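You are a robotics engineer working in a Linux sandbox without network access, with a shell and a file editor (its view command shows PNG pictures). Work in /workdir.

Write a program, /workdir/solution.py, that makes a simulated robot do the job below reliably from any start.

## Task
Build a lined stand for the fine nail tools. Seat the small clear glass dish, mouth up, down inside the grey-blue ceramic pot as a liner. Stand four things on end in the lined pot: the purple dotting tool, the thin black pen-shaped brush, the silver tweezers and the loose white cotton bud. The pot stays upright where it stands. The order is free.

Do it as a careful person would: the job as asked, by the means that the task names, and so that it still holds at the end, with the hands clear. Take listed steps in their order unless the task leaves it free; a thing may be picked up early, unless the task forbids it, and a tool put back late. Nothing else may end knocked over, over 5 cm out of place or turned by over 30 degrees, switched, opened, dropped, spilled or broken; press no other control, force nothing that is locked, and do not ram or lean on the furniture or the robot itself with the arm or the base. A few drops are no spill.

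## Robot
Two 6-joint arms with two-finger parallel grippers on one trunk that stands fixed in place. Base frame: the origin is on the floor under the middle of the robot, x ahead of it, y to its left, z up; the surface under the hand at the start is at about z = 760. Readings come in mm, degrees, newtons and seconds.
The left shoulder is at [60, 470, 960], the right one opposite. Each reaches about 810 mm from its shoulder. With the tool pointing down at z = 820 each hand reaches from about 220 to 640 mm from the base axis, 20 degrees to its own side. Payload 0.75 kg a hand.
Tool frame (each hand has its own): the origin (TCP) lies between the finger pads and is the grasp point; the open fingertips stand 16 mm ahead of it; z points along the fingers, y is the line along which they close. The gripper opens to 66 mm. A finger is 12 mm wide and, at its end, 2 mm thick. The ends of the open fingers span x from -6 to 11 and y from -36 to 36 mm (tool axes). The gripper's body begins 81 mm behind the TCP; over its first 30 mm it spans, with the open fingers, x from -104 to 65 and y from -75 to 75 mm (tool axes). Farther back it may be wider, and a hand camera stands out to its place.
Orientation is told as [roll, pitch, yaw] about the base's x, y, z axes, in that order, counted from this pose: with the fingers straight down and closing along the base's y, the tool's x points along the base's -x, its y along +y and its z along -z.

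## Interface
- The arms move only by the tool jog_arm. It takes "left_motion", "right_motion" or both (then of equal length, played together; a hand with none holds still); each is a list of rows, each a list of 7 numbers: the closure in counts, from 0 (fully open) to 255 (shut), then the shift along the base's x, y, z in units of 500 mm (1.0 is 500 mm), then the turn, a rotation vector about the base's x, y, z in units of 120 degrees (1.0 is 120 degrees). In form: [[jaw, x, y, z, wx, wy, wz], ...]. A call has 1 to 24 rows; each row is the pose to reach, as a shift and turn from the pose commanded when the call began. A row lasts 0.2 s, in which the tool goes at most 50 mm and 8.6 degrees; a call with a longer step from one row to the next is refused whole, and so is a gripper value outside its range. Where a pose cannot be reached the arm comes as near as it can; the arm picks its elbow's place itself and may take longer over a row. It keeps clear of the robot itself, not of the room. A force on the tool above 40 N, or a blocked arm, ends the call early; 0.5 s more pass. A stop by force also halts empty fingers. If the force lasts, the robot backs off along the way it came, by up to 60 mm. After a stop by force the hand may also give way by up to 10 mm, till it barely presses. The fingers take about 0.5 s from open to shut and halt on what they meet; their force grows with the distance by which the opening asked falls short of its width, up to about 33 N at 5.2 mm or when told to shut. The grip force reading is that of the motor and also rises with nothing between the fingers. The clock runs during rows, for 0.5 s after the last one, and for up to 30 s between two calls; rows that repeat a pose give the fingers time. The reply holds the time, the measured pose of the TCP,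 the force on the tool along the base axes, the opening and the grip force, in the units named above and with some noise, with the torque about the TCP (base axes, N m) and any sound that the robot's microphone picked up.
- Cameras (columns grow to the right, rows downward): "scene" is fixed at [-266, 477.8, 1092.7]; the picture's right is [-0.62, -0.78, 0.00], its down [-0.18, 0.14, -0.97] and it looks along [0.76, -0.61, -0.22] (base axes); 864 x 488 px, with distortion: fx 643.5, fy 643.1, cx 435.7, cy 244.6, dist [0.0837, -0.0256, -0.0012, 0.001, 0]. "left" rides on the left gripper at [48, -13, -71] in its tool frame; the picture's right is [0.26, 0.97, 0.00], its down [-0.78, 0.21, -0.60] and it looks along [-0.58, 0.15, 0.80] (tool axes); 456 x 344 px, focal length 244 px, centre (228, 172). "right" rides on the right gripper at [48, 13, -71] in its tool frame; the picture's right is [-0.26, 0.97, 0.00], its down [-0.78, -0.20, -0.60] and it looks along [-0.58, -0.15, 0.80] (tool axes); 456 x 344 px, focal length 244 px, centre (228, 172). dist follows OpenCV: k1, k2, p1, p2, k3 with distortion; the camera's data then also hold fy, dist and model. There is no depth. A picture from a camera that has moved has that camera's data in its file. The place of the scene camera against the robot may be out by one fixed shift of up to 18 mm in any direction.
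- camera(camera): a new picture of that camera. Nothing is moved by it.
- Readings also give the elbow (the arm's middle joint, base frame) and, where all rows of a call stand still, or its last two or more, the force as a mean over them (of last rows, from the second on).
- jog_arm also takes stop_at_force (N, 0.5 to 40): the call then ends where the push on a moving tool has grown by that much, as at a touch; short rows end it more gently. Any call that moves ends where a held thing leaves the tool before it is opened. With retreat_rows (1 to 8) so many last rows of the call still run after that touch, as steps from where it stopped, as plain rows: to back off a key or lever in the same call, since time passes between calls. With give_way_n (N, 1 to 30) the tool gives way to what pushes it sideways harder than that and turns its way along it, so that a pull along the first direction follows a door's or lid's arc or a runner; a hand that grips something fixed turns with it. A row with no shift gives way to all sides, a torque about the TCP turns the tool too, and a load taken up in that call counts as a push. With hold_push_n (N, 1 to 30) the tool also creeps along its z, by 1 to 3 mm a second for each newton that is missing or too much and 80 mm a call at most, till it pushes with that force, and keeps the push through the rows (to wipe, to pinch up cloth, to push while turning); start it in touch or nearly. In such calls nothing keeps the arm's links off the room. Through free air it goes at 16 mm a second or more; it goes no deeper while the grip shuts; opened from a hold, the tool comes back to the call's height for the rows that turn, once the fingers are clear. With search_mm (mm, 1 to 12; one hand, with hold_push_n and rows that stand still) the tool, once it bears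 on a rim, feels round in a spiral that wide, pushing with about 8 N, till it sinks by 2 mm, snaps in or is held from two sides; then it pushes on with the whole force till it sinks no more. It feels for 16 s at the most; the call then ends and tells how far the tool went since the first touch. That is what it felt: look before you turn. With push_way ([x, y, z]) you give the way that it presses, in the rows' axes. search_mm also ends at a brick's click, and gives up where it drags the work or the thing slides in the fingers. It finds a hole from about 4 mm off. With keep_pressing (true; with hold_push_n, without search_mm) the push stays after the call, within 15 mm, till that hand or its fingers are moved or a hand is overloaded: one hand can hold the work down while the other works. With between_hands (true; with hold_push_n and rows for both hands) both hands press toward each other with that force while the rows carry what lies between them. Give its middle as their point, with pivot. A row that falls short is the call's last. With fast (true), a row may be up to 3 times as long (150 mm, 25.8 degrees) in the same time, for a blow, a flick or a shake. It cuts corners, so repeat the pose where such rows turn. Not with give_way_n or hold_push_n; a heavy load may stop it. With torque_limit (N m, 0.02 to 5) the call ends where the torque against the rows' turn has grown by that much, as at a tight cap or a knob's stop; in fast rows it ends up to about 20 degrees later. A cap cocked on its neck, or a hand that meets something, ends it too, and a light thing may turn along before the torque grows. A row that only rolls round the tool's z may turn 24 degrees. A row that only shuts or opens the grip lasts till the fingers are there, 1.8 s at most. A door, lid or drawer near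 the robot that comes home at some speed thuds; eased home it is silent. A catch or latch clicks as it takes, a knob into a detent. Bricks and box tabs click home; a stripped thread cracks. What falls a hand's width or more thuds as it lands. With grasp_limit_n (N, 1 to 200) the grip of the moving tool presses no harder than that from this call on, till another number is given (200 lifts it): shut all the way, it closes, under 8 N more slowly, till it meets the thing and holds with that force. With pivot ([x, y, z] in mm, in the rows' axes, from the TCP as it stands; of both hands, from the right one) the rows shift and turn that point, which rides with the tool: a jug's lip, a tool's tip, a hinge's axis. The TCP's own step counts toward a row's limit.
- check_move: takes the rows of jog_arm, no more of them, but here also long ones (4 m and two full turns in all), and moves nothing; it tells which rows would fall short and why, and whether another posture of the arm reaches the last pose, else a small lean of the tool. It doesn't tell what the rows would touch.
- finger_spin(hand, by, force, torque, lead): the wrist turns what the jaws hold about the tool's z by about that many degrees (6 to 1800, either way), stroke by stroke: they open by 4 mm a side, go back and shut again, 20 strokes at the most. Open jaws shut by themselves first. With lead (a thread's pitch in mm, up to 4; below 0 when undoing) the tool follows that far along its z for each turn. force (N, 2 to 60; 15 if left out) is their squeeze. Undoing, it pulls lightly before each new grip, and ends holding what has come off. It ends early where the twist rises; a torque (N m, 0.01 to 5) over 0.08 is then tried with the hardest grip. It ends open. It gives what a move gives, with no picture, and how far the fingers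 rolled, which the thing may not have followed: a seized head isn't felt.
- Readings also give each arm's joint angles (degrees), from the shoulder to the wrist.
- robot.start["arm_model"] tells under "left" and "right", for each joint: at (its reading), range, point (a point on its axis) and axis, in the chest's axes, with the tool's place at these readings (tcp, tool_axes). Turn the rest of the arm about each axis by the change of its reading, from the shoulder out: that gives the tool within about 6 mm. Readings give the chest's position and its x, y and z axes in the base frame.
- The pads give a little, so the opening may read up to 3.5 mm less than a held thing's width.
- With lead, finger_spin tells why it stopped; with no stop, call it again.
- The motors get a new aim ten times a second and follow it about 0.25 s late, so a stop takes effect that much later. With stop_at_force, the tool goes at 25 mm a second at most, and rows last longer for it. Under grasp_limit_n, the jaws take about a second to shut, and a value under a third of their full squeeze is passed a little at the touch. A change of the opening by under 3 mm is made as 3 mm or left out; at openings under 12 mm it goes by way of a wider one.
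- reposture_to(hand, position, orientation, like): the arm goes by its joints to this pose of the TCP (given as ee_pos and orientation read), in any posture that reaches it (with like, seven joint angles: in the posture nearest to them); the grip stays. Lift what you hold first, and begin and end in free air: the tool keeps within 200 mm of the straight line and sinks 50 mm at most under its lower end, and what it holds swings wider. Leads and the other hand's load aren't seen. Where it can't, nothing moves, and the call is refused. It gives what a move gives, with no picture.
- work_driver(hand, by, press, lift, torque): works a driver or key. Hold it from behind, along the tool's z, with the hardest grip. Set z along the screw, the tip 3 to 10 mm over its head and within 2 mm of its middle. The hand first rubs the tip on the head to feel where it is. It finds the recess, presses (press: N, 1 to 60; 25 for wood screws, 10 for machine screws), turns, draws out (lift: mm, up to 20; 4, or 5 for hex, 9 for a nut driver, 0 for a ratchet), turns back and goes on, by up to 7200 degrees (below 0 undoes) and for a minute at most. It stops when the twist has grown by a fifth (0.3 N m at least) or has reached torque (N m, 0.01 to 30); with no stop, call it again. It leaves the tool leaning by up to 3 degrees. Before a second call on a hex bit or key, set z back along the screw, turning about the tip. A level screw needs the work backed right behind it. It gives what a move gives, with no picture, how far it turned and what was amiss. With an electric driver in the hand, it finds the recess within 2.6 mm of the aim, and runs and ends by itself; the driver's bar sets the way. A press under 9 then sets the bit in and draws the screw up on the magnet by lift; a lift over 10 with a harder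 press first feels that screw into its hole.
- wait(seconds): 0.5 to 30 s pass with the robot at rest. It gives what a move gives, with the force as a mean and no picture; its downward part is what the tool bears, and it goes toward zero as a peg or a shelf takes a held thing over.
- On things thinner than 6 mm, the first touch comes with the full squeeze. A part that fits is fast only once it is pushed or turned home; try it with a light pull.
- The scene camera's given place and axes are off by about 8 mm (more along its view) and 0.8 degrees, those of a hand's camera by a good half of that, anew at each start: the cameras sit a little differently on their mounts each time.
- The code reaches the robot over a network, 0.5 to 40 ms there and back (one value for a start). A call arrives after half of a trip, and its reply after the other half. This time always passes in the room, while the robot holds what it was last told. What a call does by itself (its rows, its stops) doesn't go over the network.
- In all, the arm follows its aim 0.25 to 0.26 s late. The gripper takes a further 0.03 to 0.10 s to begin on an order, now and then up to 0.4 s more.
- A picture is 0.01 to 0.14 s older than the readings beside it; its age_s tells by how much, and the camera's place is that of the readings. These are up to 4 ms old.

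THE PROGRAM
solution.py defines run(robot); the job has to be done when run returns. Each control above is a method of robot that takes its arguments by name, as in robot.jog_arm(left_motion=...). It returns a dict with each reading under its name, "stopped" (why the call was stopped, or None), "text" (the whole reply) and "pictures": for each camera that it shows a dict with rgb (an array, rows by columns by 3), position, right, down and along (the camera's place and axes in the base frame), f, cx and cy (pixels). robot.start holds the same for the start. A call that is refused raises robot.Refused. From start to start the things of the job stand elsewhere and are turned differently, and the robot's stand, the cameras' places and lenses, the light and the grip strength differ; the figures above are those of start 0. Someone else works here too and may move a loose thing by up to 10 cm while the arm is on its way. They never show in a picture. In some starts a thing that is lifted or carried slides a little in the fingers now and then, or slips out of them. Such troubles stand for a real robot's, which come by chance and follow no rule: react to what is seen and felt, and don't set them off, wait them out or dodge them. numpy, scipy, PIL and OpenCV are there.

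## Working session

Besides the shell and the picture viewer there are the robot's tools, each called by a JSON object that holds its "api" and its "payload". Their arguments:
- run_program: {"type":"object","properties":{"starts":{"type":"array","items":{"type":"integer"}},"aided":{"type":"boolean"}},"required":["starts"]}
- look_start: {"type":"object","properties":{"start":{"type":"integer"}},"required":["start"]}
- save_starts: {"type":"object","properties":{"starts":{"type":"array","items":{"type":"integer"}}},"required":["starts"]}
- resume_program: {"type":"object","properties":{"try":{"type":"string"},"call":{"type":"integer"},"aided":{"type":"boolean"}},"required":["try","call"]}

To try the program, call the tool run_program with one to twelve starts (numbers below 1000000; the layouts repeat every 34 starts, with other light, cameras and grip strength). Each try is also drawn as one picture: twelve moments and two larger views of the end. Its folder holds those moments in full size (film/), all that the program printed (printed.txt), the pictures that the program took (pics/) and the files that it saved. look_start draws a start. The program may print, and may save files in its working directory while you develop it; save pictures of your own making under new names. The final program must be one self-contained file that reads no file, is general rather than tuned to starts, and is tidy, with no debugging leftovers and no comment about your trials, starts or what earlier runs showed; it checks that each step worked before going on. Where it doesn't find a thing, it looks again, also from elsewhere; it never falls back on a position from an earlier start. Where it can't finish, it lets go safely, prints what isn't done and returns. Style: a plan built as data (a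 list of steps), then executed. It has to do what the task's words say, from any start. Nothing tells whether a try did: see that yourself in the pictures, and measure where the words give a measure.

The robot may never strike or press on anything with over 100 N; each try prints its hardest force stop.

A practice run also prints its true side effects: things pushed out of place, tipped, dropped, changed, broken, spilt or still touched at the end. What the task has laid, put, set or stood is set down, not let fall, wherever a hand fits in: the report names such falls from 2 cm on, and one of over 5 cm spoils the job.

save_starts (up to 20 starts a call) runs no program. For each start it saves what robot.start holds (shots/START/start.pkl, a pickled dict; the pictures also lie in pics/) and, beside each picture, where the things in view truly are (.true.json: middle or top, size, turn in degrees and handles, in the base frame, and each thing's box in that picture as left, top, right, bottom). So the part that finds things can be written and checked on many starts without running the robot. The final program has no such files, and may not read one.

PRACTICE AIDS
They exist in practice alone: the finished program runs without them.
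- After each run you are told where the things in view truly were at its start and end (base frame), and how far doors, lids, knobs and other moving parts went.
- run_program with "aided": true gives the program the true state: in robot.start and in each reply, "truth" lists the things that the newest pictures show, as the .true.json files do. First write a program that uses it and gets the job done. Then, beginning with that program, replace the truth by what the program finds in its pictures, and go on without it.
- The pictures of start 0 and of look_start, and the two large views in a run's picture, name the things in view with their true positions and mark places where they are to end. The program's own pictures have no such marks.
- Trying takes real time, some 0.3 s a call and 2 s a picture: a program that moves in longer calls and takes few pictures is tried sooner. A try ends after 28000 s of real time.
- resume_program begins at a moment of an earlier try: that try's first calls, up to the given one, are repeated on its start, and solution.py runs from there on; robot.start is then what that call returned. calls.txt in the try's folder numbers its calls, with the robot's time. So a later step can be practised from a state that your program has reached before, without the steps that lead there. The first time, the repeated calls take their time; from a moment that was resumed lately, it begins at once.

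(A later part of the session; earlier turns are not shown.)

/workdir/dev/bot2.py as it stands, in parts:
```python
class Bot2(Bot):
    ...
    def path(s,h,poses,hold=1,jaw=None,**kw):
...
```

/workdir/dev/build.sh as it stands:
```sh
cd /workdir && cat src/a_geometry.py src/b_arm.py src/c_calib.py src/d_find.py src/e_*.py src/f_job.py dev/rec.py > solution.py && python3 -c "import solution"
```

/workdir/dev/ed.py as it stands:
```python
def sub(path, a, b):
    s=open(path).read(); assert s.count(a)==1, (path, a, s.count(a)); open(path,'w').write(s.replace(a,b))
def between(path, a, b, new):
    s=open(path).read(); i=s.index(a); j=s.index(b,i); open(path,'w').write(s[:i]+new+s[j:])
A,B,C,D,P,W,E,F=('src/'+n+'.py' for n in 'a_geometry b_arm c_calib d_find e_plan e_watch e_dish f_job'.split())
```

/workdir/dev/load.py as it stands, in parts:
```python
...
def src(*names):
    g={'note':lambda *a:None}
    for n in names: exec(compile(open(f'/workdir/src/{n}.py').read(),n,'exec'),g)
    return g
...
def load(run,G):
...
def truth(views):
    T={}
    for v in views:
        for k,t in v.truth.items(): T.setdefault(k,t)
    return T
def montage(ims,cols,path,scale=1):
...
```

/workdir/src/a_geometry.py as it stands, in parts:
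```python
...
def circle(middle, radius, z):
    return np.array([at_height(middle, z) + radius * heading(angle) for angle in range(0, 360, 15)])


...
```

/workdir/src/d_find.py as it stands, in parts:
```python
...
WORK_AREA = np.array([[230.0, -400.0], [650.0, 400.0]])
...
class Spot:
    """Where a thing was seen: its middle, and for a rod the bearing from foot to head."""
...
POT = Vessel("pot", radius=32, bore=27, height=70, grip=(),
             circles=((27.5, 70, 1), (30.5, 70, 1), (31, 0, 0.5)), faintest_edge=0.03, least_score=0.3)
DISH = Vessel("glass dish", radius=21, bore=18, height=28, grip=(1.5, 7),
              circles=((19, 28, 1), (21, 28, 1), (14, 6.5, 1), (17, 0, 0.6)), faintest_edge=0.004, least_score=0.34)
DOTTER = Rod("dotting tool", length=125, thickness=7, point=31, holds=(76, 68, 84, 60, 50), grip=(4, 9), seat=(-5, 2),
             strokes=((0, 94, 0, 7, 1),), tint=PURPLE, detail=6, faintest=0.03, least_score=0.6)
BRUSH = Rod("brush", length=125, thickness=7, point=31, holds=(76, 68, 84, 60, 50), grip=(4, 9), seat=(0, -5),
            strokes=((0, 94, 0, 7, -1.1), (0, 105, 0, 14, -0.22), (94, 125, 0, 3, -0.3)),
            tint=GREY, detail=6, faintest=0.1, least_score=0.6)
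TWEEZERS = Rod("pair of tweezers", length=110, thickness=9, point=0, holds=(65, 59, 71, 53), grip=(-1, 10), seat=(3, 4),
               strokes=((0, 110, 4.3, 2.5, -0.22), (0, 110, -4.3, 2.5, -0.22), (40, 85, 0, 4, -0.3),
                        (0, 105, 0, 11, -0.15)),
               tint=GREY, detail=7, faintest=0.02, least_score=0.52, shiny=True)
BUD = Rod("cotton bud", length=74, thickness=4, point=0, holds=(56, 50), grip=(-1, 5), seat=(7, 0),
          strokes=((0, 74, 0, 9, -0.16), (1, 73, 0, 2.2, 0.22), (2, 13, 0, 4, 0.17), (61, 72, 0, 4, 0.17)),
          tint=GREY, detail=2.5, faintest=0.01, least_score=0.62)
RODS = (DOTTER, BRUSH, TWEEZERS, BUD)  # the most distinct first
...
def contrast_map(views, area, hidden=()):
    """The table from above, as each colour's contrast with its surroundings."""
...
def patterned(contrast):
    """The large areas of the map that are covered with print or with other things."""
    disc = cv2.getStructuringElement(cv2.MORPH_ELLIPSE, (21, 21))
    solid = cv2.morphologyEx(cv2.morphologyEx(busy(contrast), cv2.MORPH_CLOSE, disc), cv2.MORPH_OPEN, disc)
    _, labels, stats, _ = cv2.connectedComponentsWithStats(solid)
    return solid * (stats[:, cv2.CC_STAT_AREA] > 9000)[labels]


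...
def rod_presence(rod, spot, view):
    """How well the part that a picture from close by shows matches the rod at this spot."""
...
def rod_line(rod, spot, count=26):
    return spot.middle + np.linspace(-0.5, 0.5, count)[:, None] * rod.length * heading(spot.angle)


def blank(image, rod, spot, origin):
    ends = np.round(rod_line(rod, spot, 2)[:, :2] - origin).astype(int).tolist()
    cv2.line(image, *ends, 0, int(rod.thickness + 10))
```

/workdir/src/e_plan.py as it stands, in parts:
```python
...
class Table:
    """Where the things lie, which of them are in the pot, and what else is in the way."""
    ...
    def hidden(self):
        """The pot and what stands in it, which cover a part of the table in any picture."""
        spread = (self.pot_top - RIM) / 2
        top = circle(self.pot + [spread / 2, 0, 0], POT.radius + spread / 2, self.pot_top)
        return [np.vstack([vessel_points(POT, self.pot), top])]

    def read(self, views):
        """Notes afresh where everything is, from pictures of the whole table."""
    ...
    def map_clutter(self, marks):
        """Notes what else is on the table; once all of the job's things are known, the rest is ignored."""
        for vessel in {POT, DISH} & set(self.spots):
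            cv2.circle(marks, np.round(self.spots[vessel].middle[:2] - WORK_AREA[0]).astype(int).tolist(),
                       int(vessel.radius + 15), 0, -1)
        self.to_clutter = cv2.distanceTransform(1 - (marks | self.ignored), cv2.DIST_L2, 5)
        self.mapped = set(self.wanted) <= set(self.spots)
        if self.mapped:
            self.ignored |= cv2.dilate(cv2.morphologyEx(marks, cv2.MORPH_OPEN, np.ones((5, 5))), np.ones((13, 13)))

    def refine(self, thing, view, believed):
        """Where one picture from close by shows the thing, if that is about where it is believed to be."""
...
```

```bash
cd /workdir && cat > dev/tw3.py <<'EOF'
import sys; sys.path.insert(0,'dev')
from load import *
G=src('a_geometry','b_arm','c_calib','d_find','e_plan'); globals().update(G)
run=sys.argv[1]
arms,views,dbg,calls,start=load(run,G)
V={v.k:v for v in views}
ims=[]
for k in map(int,sys.argv[2:]):
    v=V[max(j for j in V if j<k)]
    t=v.truth.get('decal tweezers'); print(v.k,t and (t['centre'],t['yaw']))
    ims.append(v.rgb.copy())
    if t:
        sp=Spot(np.array(t['centre']),t['yaw'],1); area=np.array([sp.middle[:2]-114,sp.middle[:2]+114])
        c=contrast_map([v],area); im=np.uint8(np.clip(128+c*250,0,255)); 
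        ims.append(cv2.resize(im,None,fx=1.5,fy=1.5,interpolation=cv2.INTER_CUBIC))
montage(ims,4,'dev/m0.png')
EOF
python3 dev/tw3.py runs/020_start62 149 194 284 507
```

```text
148 ([484.0, -111.0, 765.0], 77.0)
193 ([484.0, -111.0, 765.0], 77.0)
283 ([484.0, -111.0, 765.0], 77.0)
506 ([484.0, -111.0, 765.0], 77.0)
```

View /workdir/dev/m0.png

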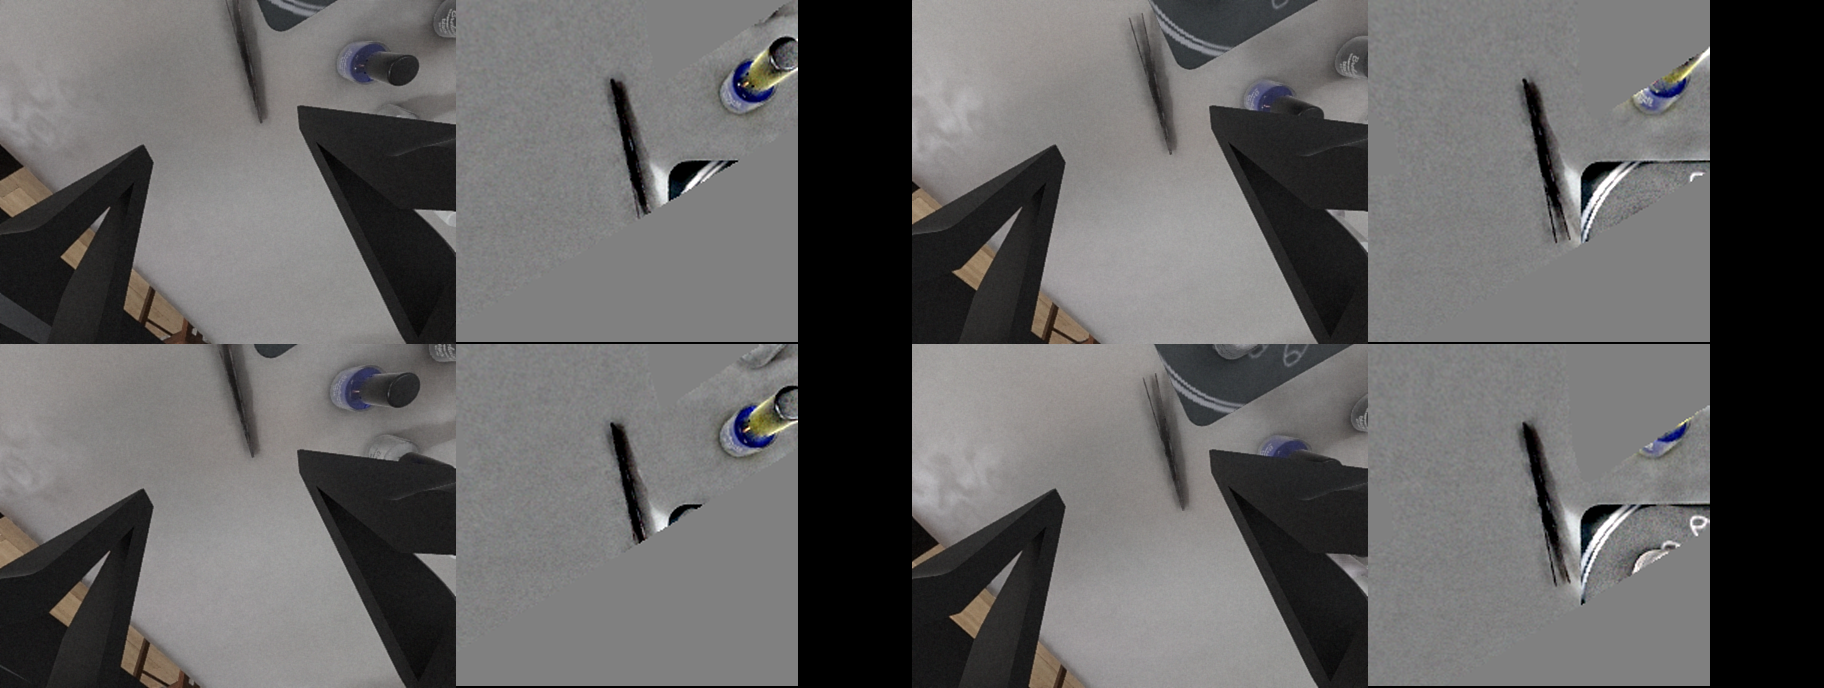

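```bash
cd /workdir && cat > dev/ig.py <<'EOF'
import sys; sys.path.insert(0,'dev')
from load import *
G=src('a_geometry','b_arm','c_calib','d_find','e_plan'); globals().update(G)
ims=[]
for run in sys.argv[1:]:
    arms,views,dbg,calls,start=load(run,G)
    vs=[v for v in views if v.k<63][:18]
    tb=Table(); tb.read(vs)
    c=contrast_map(vs,WORK_AREA,tb.hidden()); im=np.uint8(np.clip(128+c*250,0,255))
    c[:, np.arange(*WORK_AREA[:, 0]) < tb.front + 5] = 0
    for m,col in ((tb.ignored,(255,255,0)),(patterned(c),(255,0,0))):
        cs,_=cv2.findContours(np.uint8(m>0),cv2.RETR_LIST,cv2.CHAIN_APPROX_NONE); cv2.drawContours(im,cs,-1,col,1)
    for t,s in tb.spots.items():
        if t in RODS:
            for e in rod_line(t,s,2): cv2.circle(im,np.round(e[:2]-WORK_AREA[0]).astype(int).tolist(),3,(0,255,0),1)
    ims.append(im)
montage(ims,4,'dev/m0.png')
EOF
python3 dev/ig.py runs/020_start62 runs/020_start57 runs/020_start63 runs/020_start61
```

```text
(no output)
```

View /workdir/dev/m0.png

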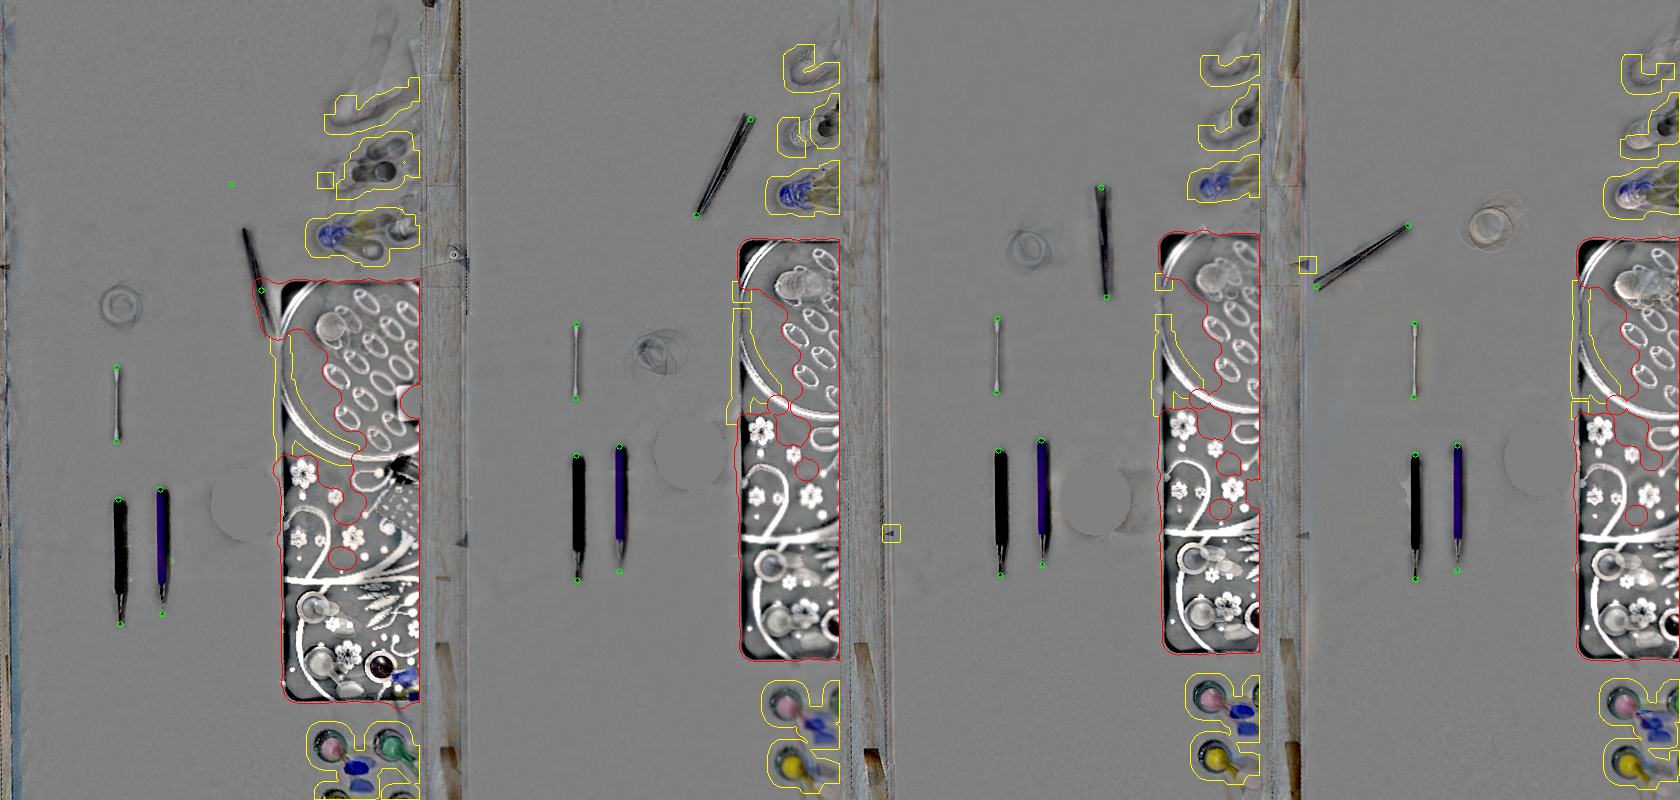

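```bash
cd /workdir && cat dev/sr.py dev/fr.py; python3 - <<'EOF'
exec(open('dev/ed.py').read())
sub(D,'''    """The large areas of the map that are covered with print or with other things."""
''','''    """The areas of the map that are covered with print or with other things, over more than a rod's length."""
''')
sub(D,'''    return solid * (stats[:, cv2.CC_STAT_AREA] > 9000)[labels]
''','''    solid *= (stats[:, cv2.CC_STAT_AREA] > 9000)[labels]
    return solid * (solid.sum(axis=0) > 140)
''')
EOF
python3 dev/ig.py runs/020_start62 runs/020_start72 runs/020_start58 runs/020_start60
```

```text
"""replays survey and searches: scores of true finds, and of the best left-overs"""
import sys,glob,re; sys.path.insert(0,'dev')
from load import *
G=src('a_geometry','b_arm','c_calib','d_find','e_dish','e_plan'); globals().update(G)
ims=[]
for run in sys.argv[1:]:
    arms,views,dbg,calls,start=load(run,G)
    t=Table(); t.read(views[:18]); print(run[5:],t.mapped,[round(s.score,2) for s in t.spots.values()],end=' ')
    L=open(run+'/log.txt').read().splitlines(); ks=[(int(l.split()[0][1:]),sum(' stands ' in m for m in L[:i]),any(' liner ' in m for m in L[:i])) for i,l in enumerate(L) if 'SEARCH' in l]
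    k,n,lined=ks[3 if '47' in run else 0] if ks else (0,0,False)
    if '47' in run: k,n,lined=369,1,True
    vs=[v for v in views if v.k>=k][:12]
    order=[BUD,TWEEZERS,BRUSH,DOTTER]; t.inside=[DISH]*lined+order[:n]; t.wanted=[x for x in [DISH]+order if x not in t.inside]; t.read(vs)
    c=contrast_map(vs,WORK_AREA,t.hidden()); c[t.ignored>0]=0; c[:,:max(int(t.front+5-230),0)]=0
    ims.append(np.clip(128+c*300-40*t.ignored[...,None],0,255).astype(np.uint8))
    for r in RODS:
        if r in t.spots: blank(c,r,t.spots[r],WORK_AREA[0])
    print({a.name[:3]:round(s.score,2) for a,s in t.spots.items()},'left',[(round(m.score,2),np.round(m.middle[:2]).tolist()) for r in (TWEEZERS,BUD) for m in [match_rod(r,c,WORK_AREA[0])]])
montage(ims,6,'dev/m0.png',0.6)
import sys,glob; sys.path.insert(0,'dev')
from load import *
G=src('a_geometry','b_arm','c_calib','d_find','e_dish','e_plan')
globals().update(G)
run=sys.argv[1]; ks=list(map(int,sys.argv[2:]))
arms,views,dbg,calls,start=load(run,G)
ims=[]
M={k:(kind,kw) for kind,k,kw in dbg['marks']}
for v in views:
    if v.k in ks:
        kw=M[v.k][1]; rod=[r for r in RODS if r.name==kw['thing']][0]; b=Spot(kw['middle'],kw['angle'],1)
        o=[]
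        for reach in (150,75):
            area=around(b,reach); c=contrast_map([v],area)
            s=match_rod(rod,c,area[0]); o.append(f'{s.score:.2f} gap {s.gap(b):.0f} {np.round(s.middle-b.middle)}')
            if reach==150:
                im=np.clip(128+c*250,0,255).astype(np.uint8); ims.append(cv2.resize(im,None,fx=1.6,fy=1.6))
                o.append(str([round(match_rod(r,c,area[0]).score,2) for r in (BRUSH,DOTTER)]))
        print(v.k,np.round(v.origin-b.middle),*o,round(rod_presence(rod,b,v),2),v.weight(b.middle[None,None]))
montage(ims,3,'dev/m0.png')
```

View /workdir/dev/m0.png

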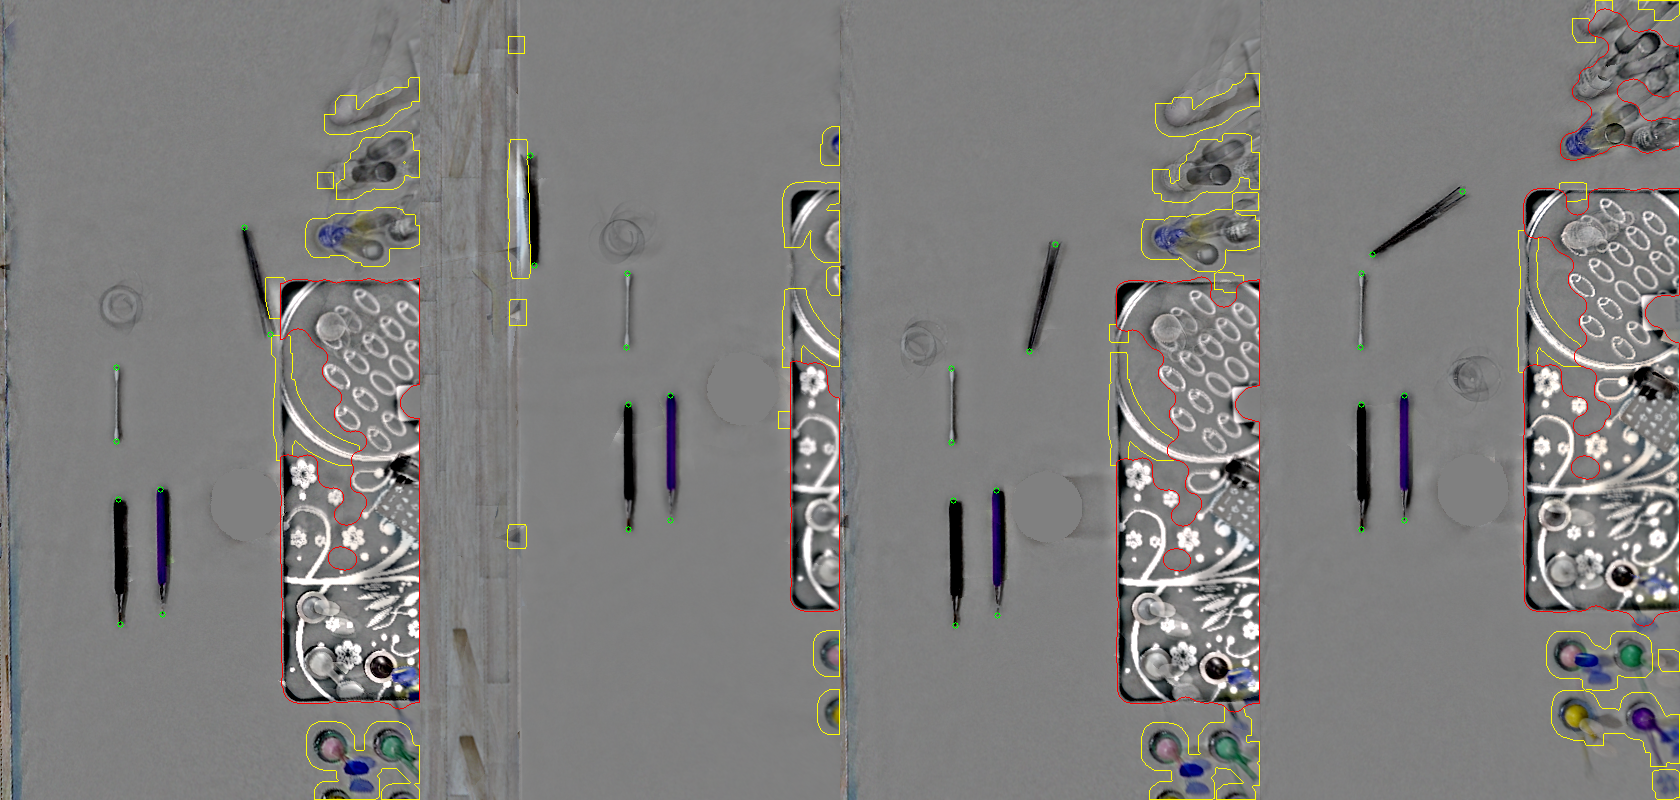

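```bash
cd /workdir && python3 - <<'EOF'
exec(open('dev/ed.py').read())
sub(P,'''            self.ignored |= cv2.dilate(cv2.morphologyEx(marks, cv2.MORPH_OPEN, np.ones((5, 5))), np.ones((13, 13)))
''','''            others = cv2.dilate(cv2.morphologyEx(marks, cv2.MORPH_OPEN, np.ones((5, 5))), np.ones((13, 13)))
            for rod in set(RODS) & set(self.spots):
                blank(others, rod, self.spots[rod], WORK_AREA[0])
            self.ignored |= others
''')
EOF
cat > dev/reg.py <<'EOF'
"""survey and close look at the tweezers against the truth"""
import sys; sys.path.insert(0,'dev')
from load import *
G=src('a_geometry','b_arm','c_calib','d_find','e_dish','e_plan'); globals().update(G)
cv2.setNumThreads(1)
TN={POT:'tool pot',DISH:'glass dish',DOTTER:'dotting tool',BRUSH:'clean-up brush',TWEEZERS:'decal tweezers',BUD:'cotton bud'}
for run in sys.argv[1:]:
    arms,views,dbg,calls,start=load(run,G)
    t=Table(); t.read(views[:18]); T=truth(views[:18])
    off=(t.pot-T['tool pot']['centre'])[:2]
    o=[f"{k.name[:2]}{np.linalg.norm((s.middle-T[TN[k]]['centre'])[:2]-off):.0f}" for k,s in t.spots.items() if k is not POT]
    b=t.spots.pop(TWEEZERS); V={v.k:v for v in views}
    for k in (DISH,BUD): t.spots.pop(k,None)
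    for kind,k,kw in dbg['marks']:
        if kind=='close' and 'twe' in kw['thing']:
            notes=[]; G['note']=lambda *a:notes.append(a)
            s=t.refine(TWEEZERS,V[k],b); o.append('close %.2f/%.0f'%notes[-1][1:])
        if kind=='hover' and 'twe' in kw['thing']:
            o.append('hover %.2f'%rod_presence(TWEEZERS,Spot(kw['middle'],kw['angle'],1),V[k]))
    print(run[5:],t.mapped,'%.2f'%b.score,*o,flush=True)
EOF
R=($(ls -d runs/01[3-5]_* runs/02*)); (OMP_NUM_THREADS=1 python3 dev/reg.py ${R[@]:0:19} & OMP_NUM_THREADS=1 python3 dev/reg.py ${R[@]:19} ; wait) 2>&1 | sort | cut -c1-200
```

```text
013_start16 True 0.83 gl1 do1 br1 pa4 co1 close 0.80/3 hover 0.66
013_start17 True 0.79 gl1 do1 br2 pa4 co1 close 0.82/2 hover 0.74
013_start18 True 0.79 gl0 do2 br1 pa3 co1 close 0.70/2 hover 0.62
013_start20 True 0.77 gl1 do1 br0 pa2 co2 close 0.69/4 hover 0.74
013_start21 True 0.81 gl0 do1 br1 pa3 co1 close 0.78/3 hover 0.77
013_start22 True 0.78 gl0 do1 br1 pa3 co1
013_start23 True 0.68 gl1 do1 br1 pa4 co1
013_start24 True 0.81 gl2 do1 br1 pa3 co2 close 0.82/1 hover 0.74
014_start22 True 0.79 gl0 do1 br1 pa3 co1 close 0.75/2 hover 0.72
014_start23 True 0.69 gl1 do1 br1 pa6 co1 close 0.72/1 hover 0.56
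014_start25 True 0.79 gl1 do1 br1 pa7 co1 close 0.78/3 hover 0.73
014_start27 True 0.78 gl1 do1 br0 pa2 co1 close 0.76/3 hover 0.48
014_start28 True 0.79 gl3 do2 br3 pa6 co3 close 0.80/2 hover 0.67
014_start30 True 0.77 gl0 do1 br1 pa3 co1 close 0.80/1 hover 0.70
014_start32 True 0.84 gl1 do1 br1 pa3 co2 close 0.81/2 hover 0.77
014_start9 True 0.80 gl1 do1 br0 pa3 co1 close 0.47/11 close 0.46/7 close 0.42/4 close 0.46/11 close 0.42/4 close 0.49/7 close 0.49/7 close 0.51/3 close 0.49/8 close 0.54/3 close 0.48/8 close 0.54/3 c
015_start34 True 0.85 gl0 do1 br1 pa3 co1 close 0.80/2 hover 0.76
015_start35 True 0.77 gl1 do1 br1 pa5 co1 close 0.76/6 hover 0.69
015_start36 True 0.71 gl1 do1 br1 pa5 co0 close 0.84/2 hover 0.76
015_start37 True 0.72 gl1 do1 br1 pa0 co1 close 0.75/2 hover 0.71
015_start38 True 0.80 gl1 do1 br1 pa5 co2 close 0.69/1 hover 0.61
015_start39 True 0.66 gl2 do2 br2 pa1 co2 close 0.79/1 hover 0.78
015_start40 True 0.83 gl3 do2 br1 pa4 co2 close 0.82/2 hover 0.78
015_start41 True 0.78 gl1 do1 br1 pa6 co0 close 0.74/3 hover 0.71
015_start46 True 0.77 gl0 do1 br1 pa2 co1 close 0.85/1 hover 0.68
015_start9 True 0.82 gl1 do1 br0 pa3 co1 close 0.44/9 close 0.48/7 hover 0.76
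020_start53 True 0.78 gl2 do2 br1 pa5 co1 close 0.83/2 hover 0.63
020_start54 True 0.74 gl1 do1 br1 pa2 co2 close 0.69/6 hover 0.72
020_start55 True 0.79 gl0 do1 br1 pa2 co1 close 0.81/3 hover 0.76
020_start56 True 0.75 gl0 do1 br1 pa4 co1 close 0.73/1 hover 0.70
020_start57 True 0.69 gl1 do1 br1 pa3 co2 close 0.71/6 hover 0.68
020_start58 True 0.81 gl2 do2 br1 pa2 co2 close 0.79/5 hover 0.74
020_start59 True 0.84 gl1 do1 br2 pa7 co1 close 0.82/2 hover 0.75
020_start60 True 0.76 gl0 do1 br0 pa2 co1 close 0.80/3 hover 0.63
020_start61 True 0.76 gl0 do1 br1 pa3 co1 close 0.71/3 hover 0.45 close 0.73/1 hover 0.47
020_start62 True 0.80 gl3 do2 br2 pa5 co3 close 0.78/15 close 0.83/2 close 0.82/2 close 0.77/26 close 0.81/5 close 0.81/3 close 0.75/25 close 0.83/2 close 0.82/2 hover 0.61
020_start63 True 0.82 gl3 do1 br1 pa1 co3 close 0.77/3 hover 0.74
020_start72 True 0.79 gl1 do1 br1 pa5 co2 close 0.68/2 hover 0.52
```

```bash
cd /workdir && sh dev/build.sh
```

```text
(no output)
```

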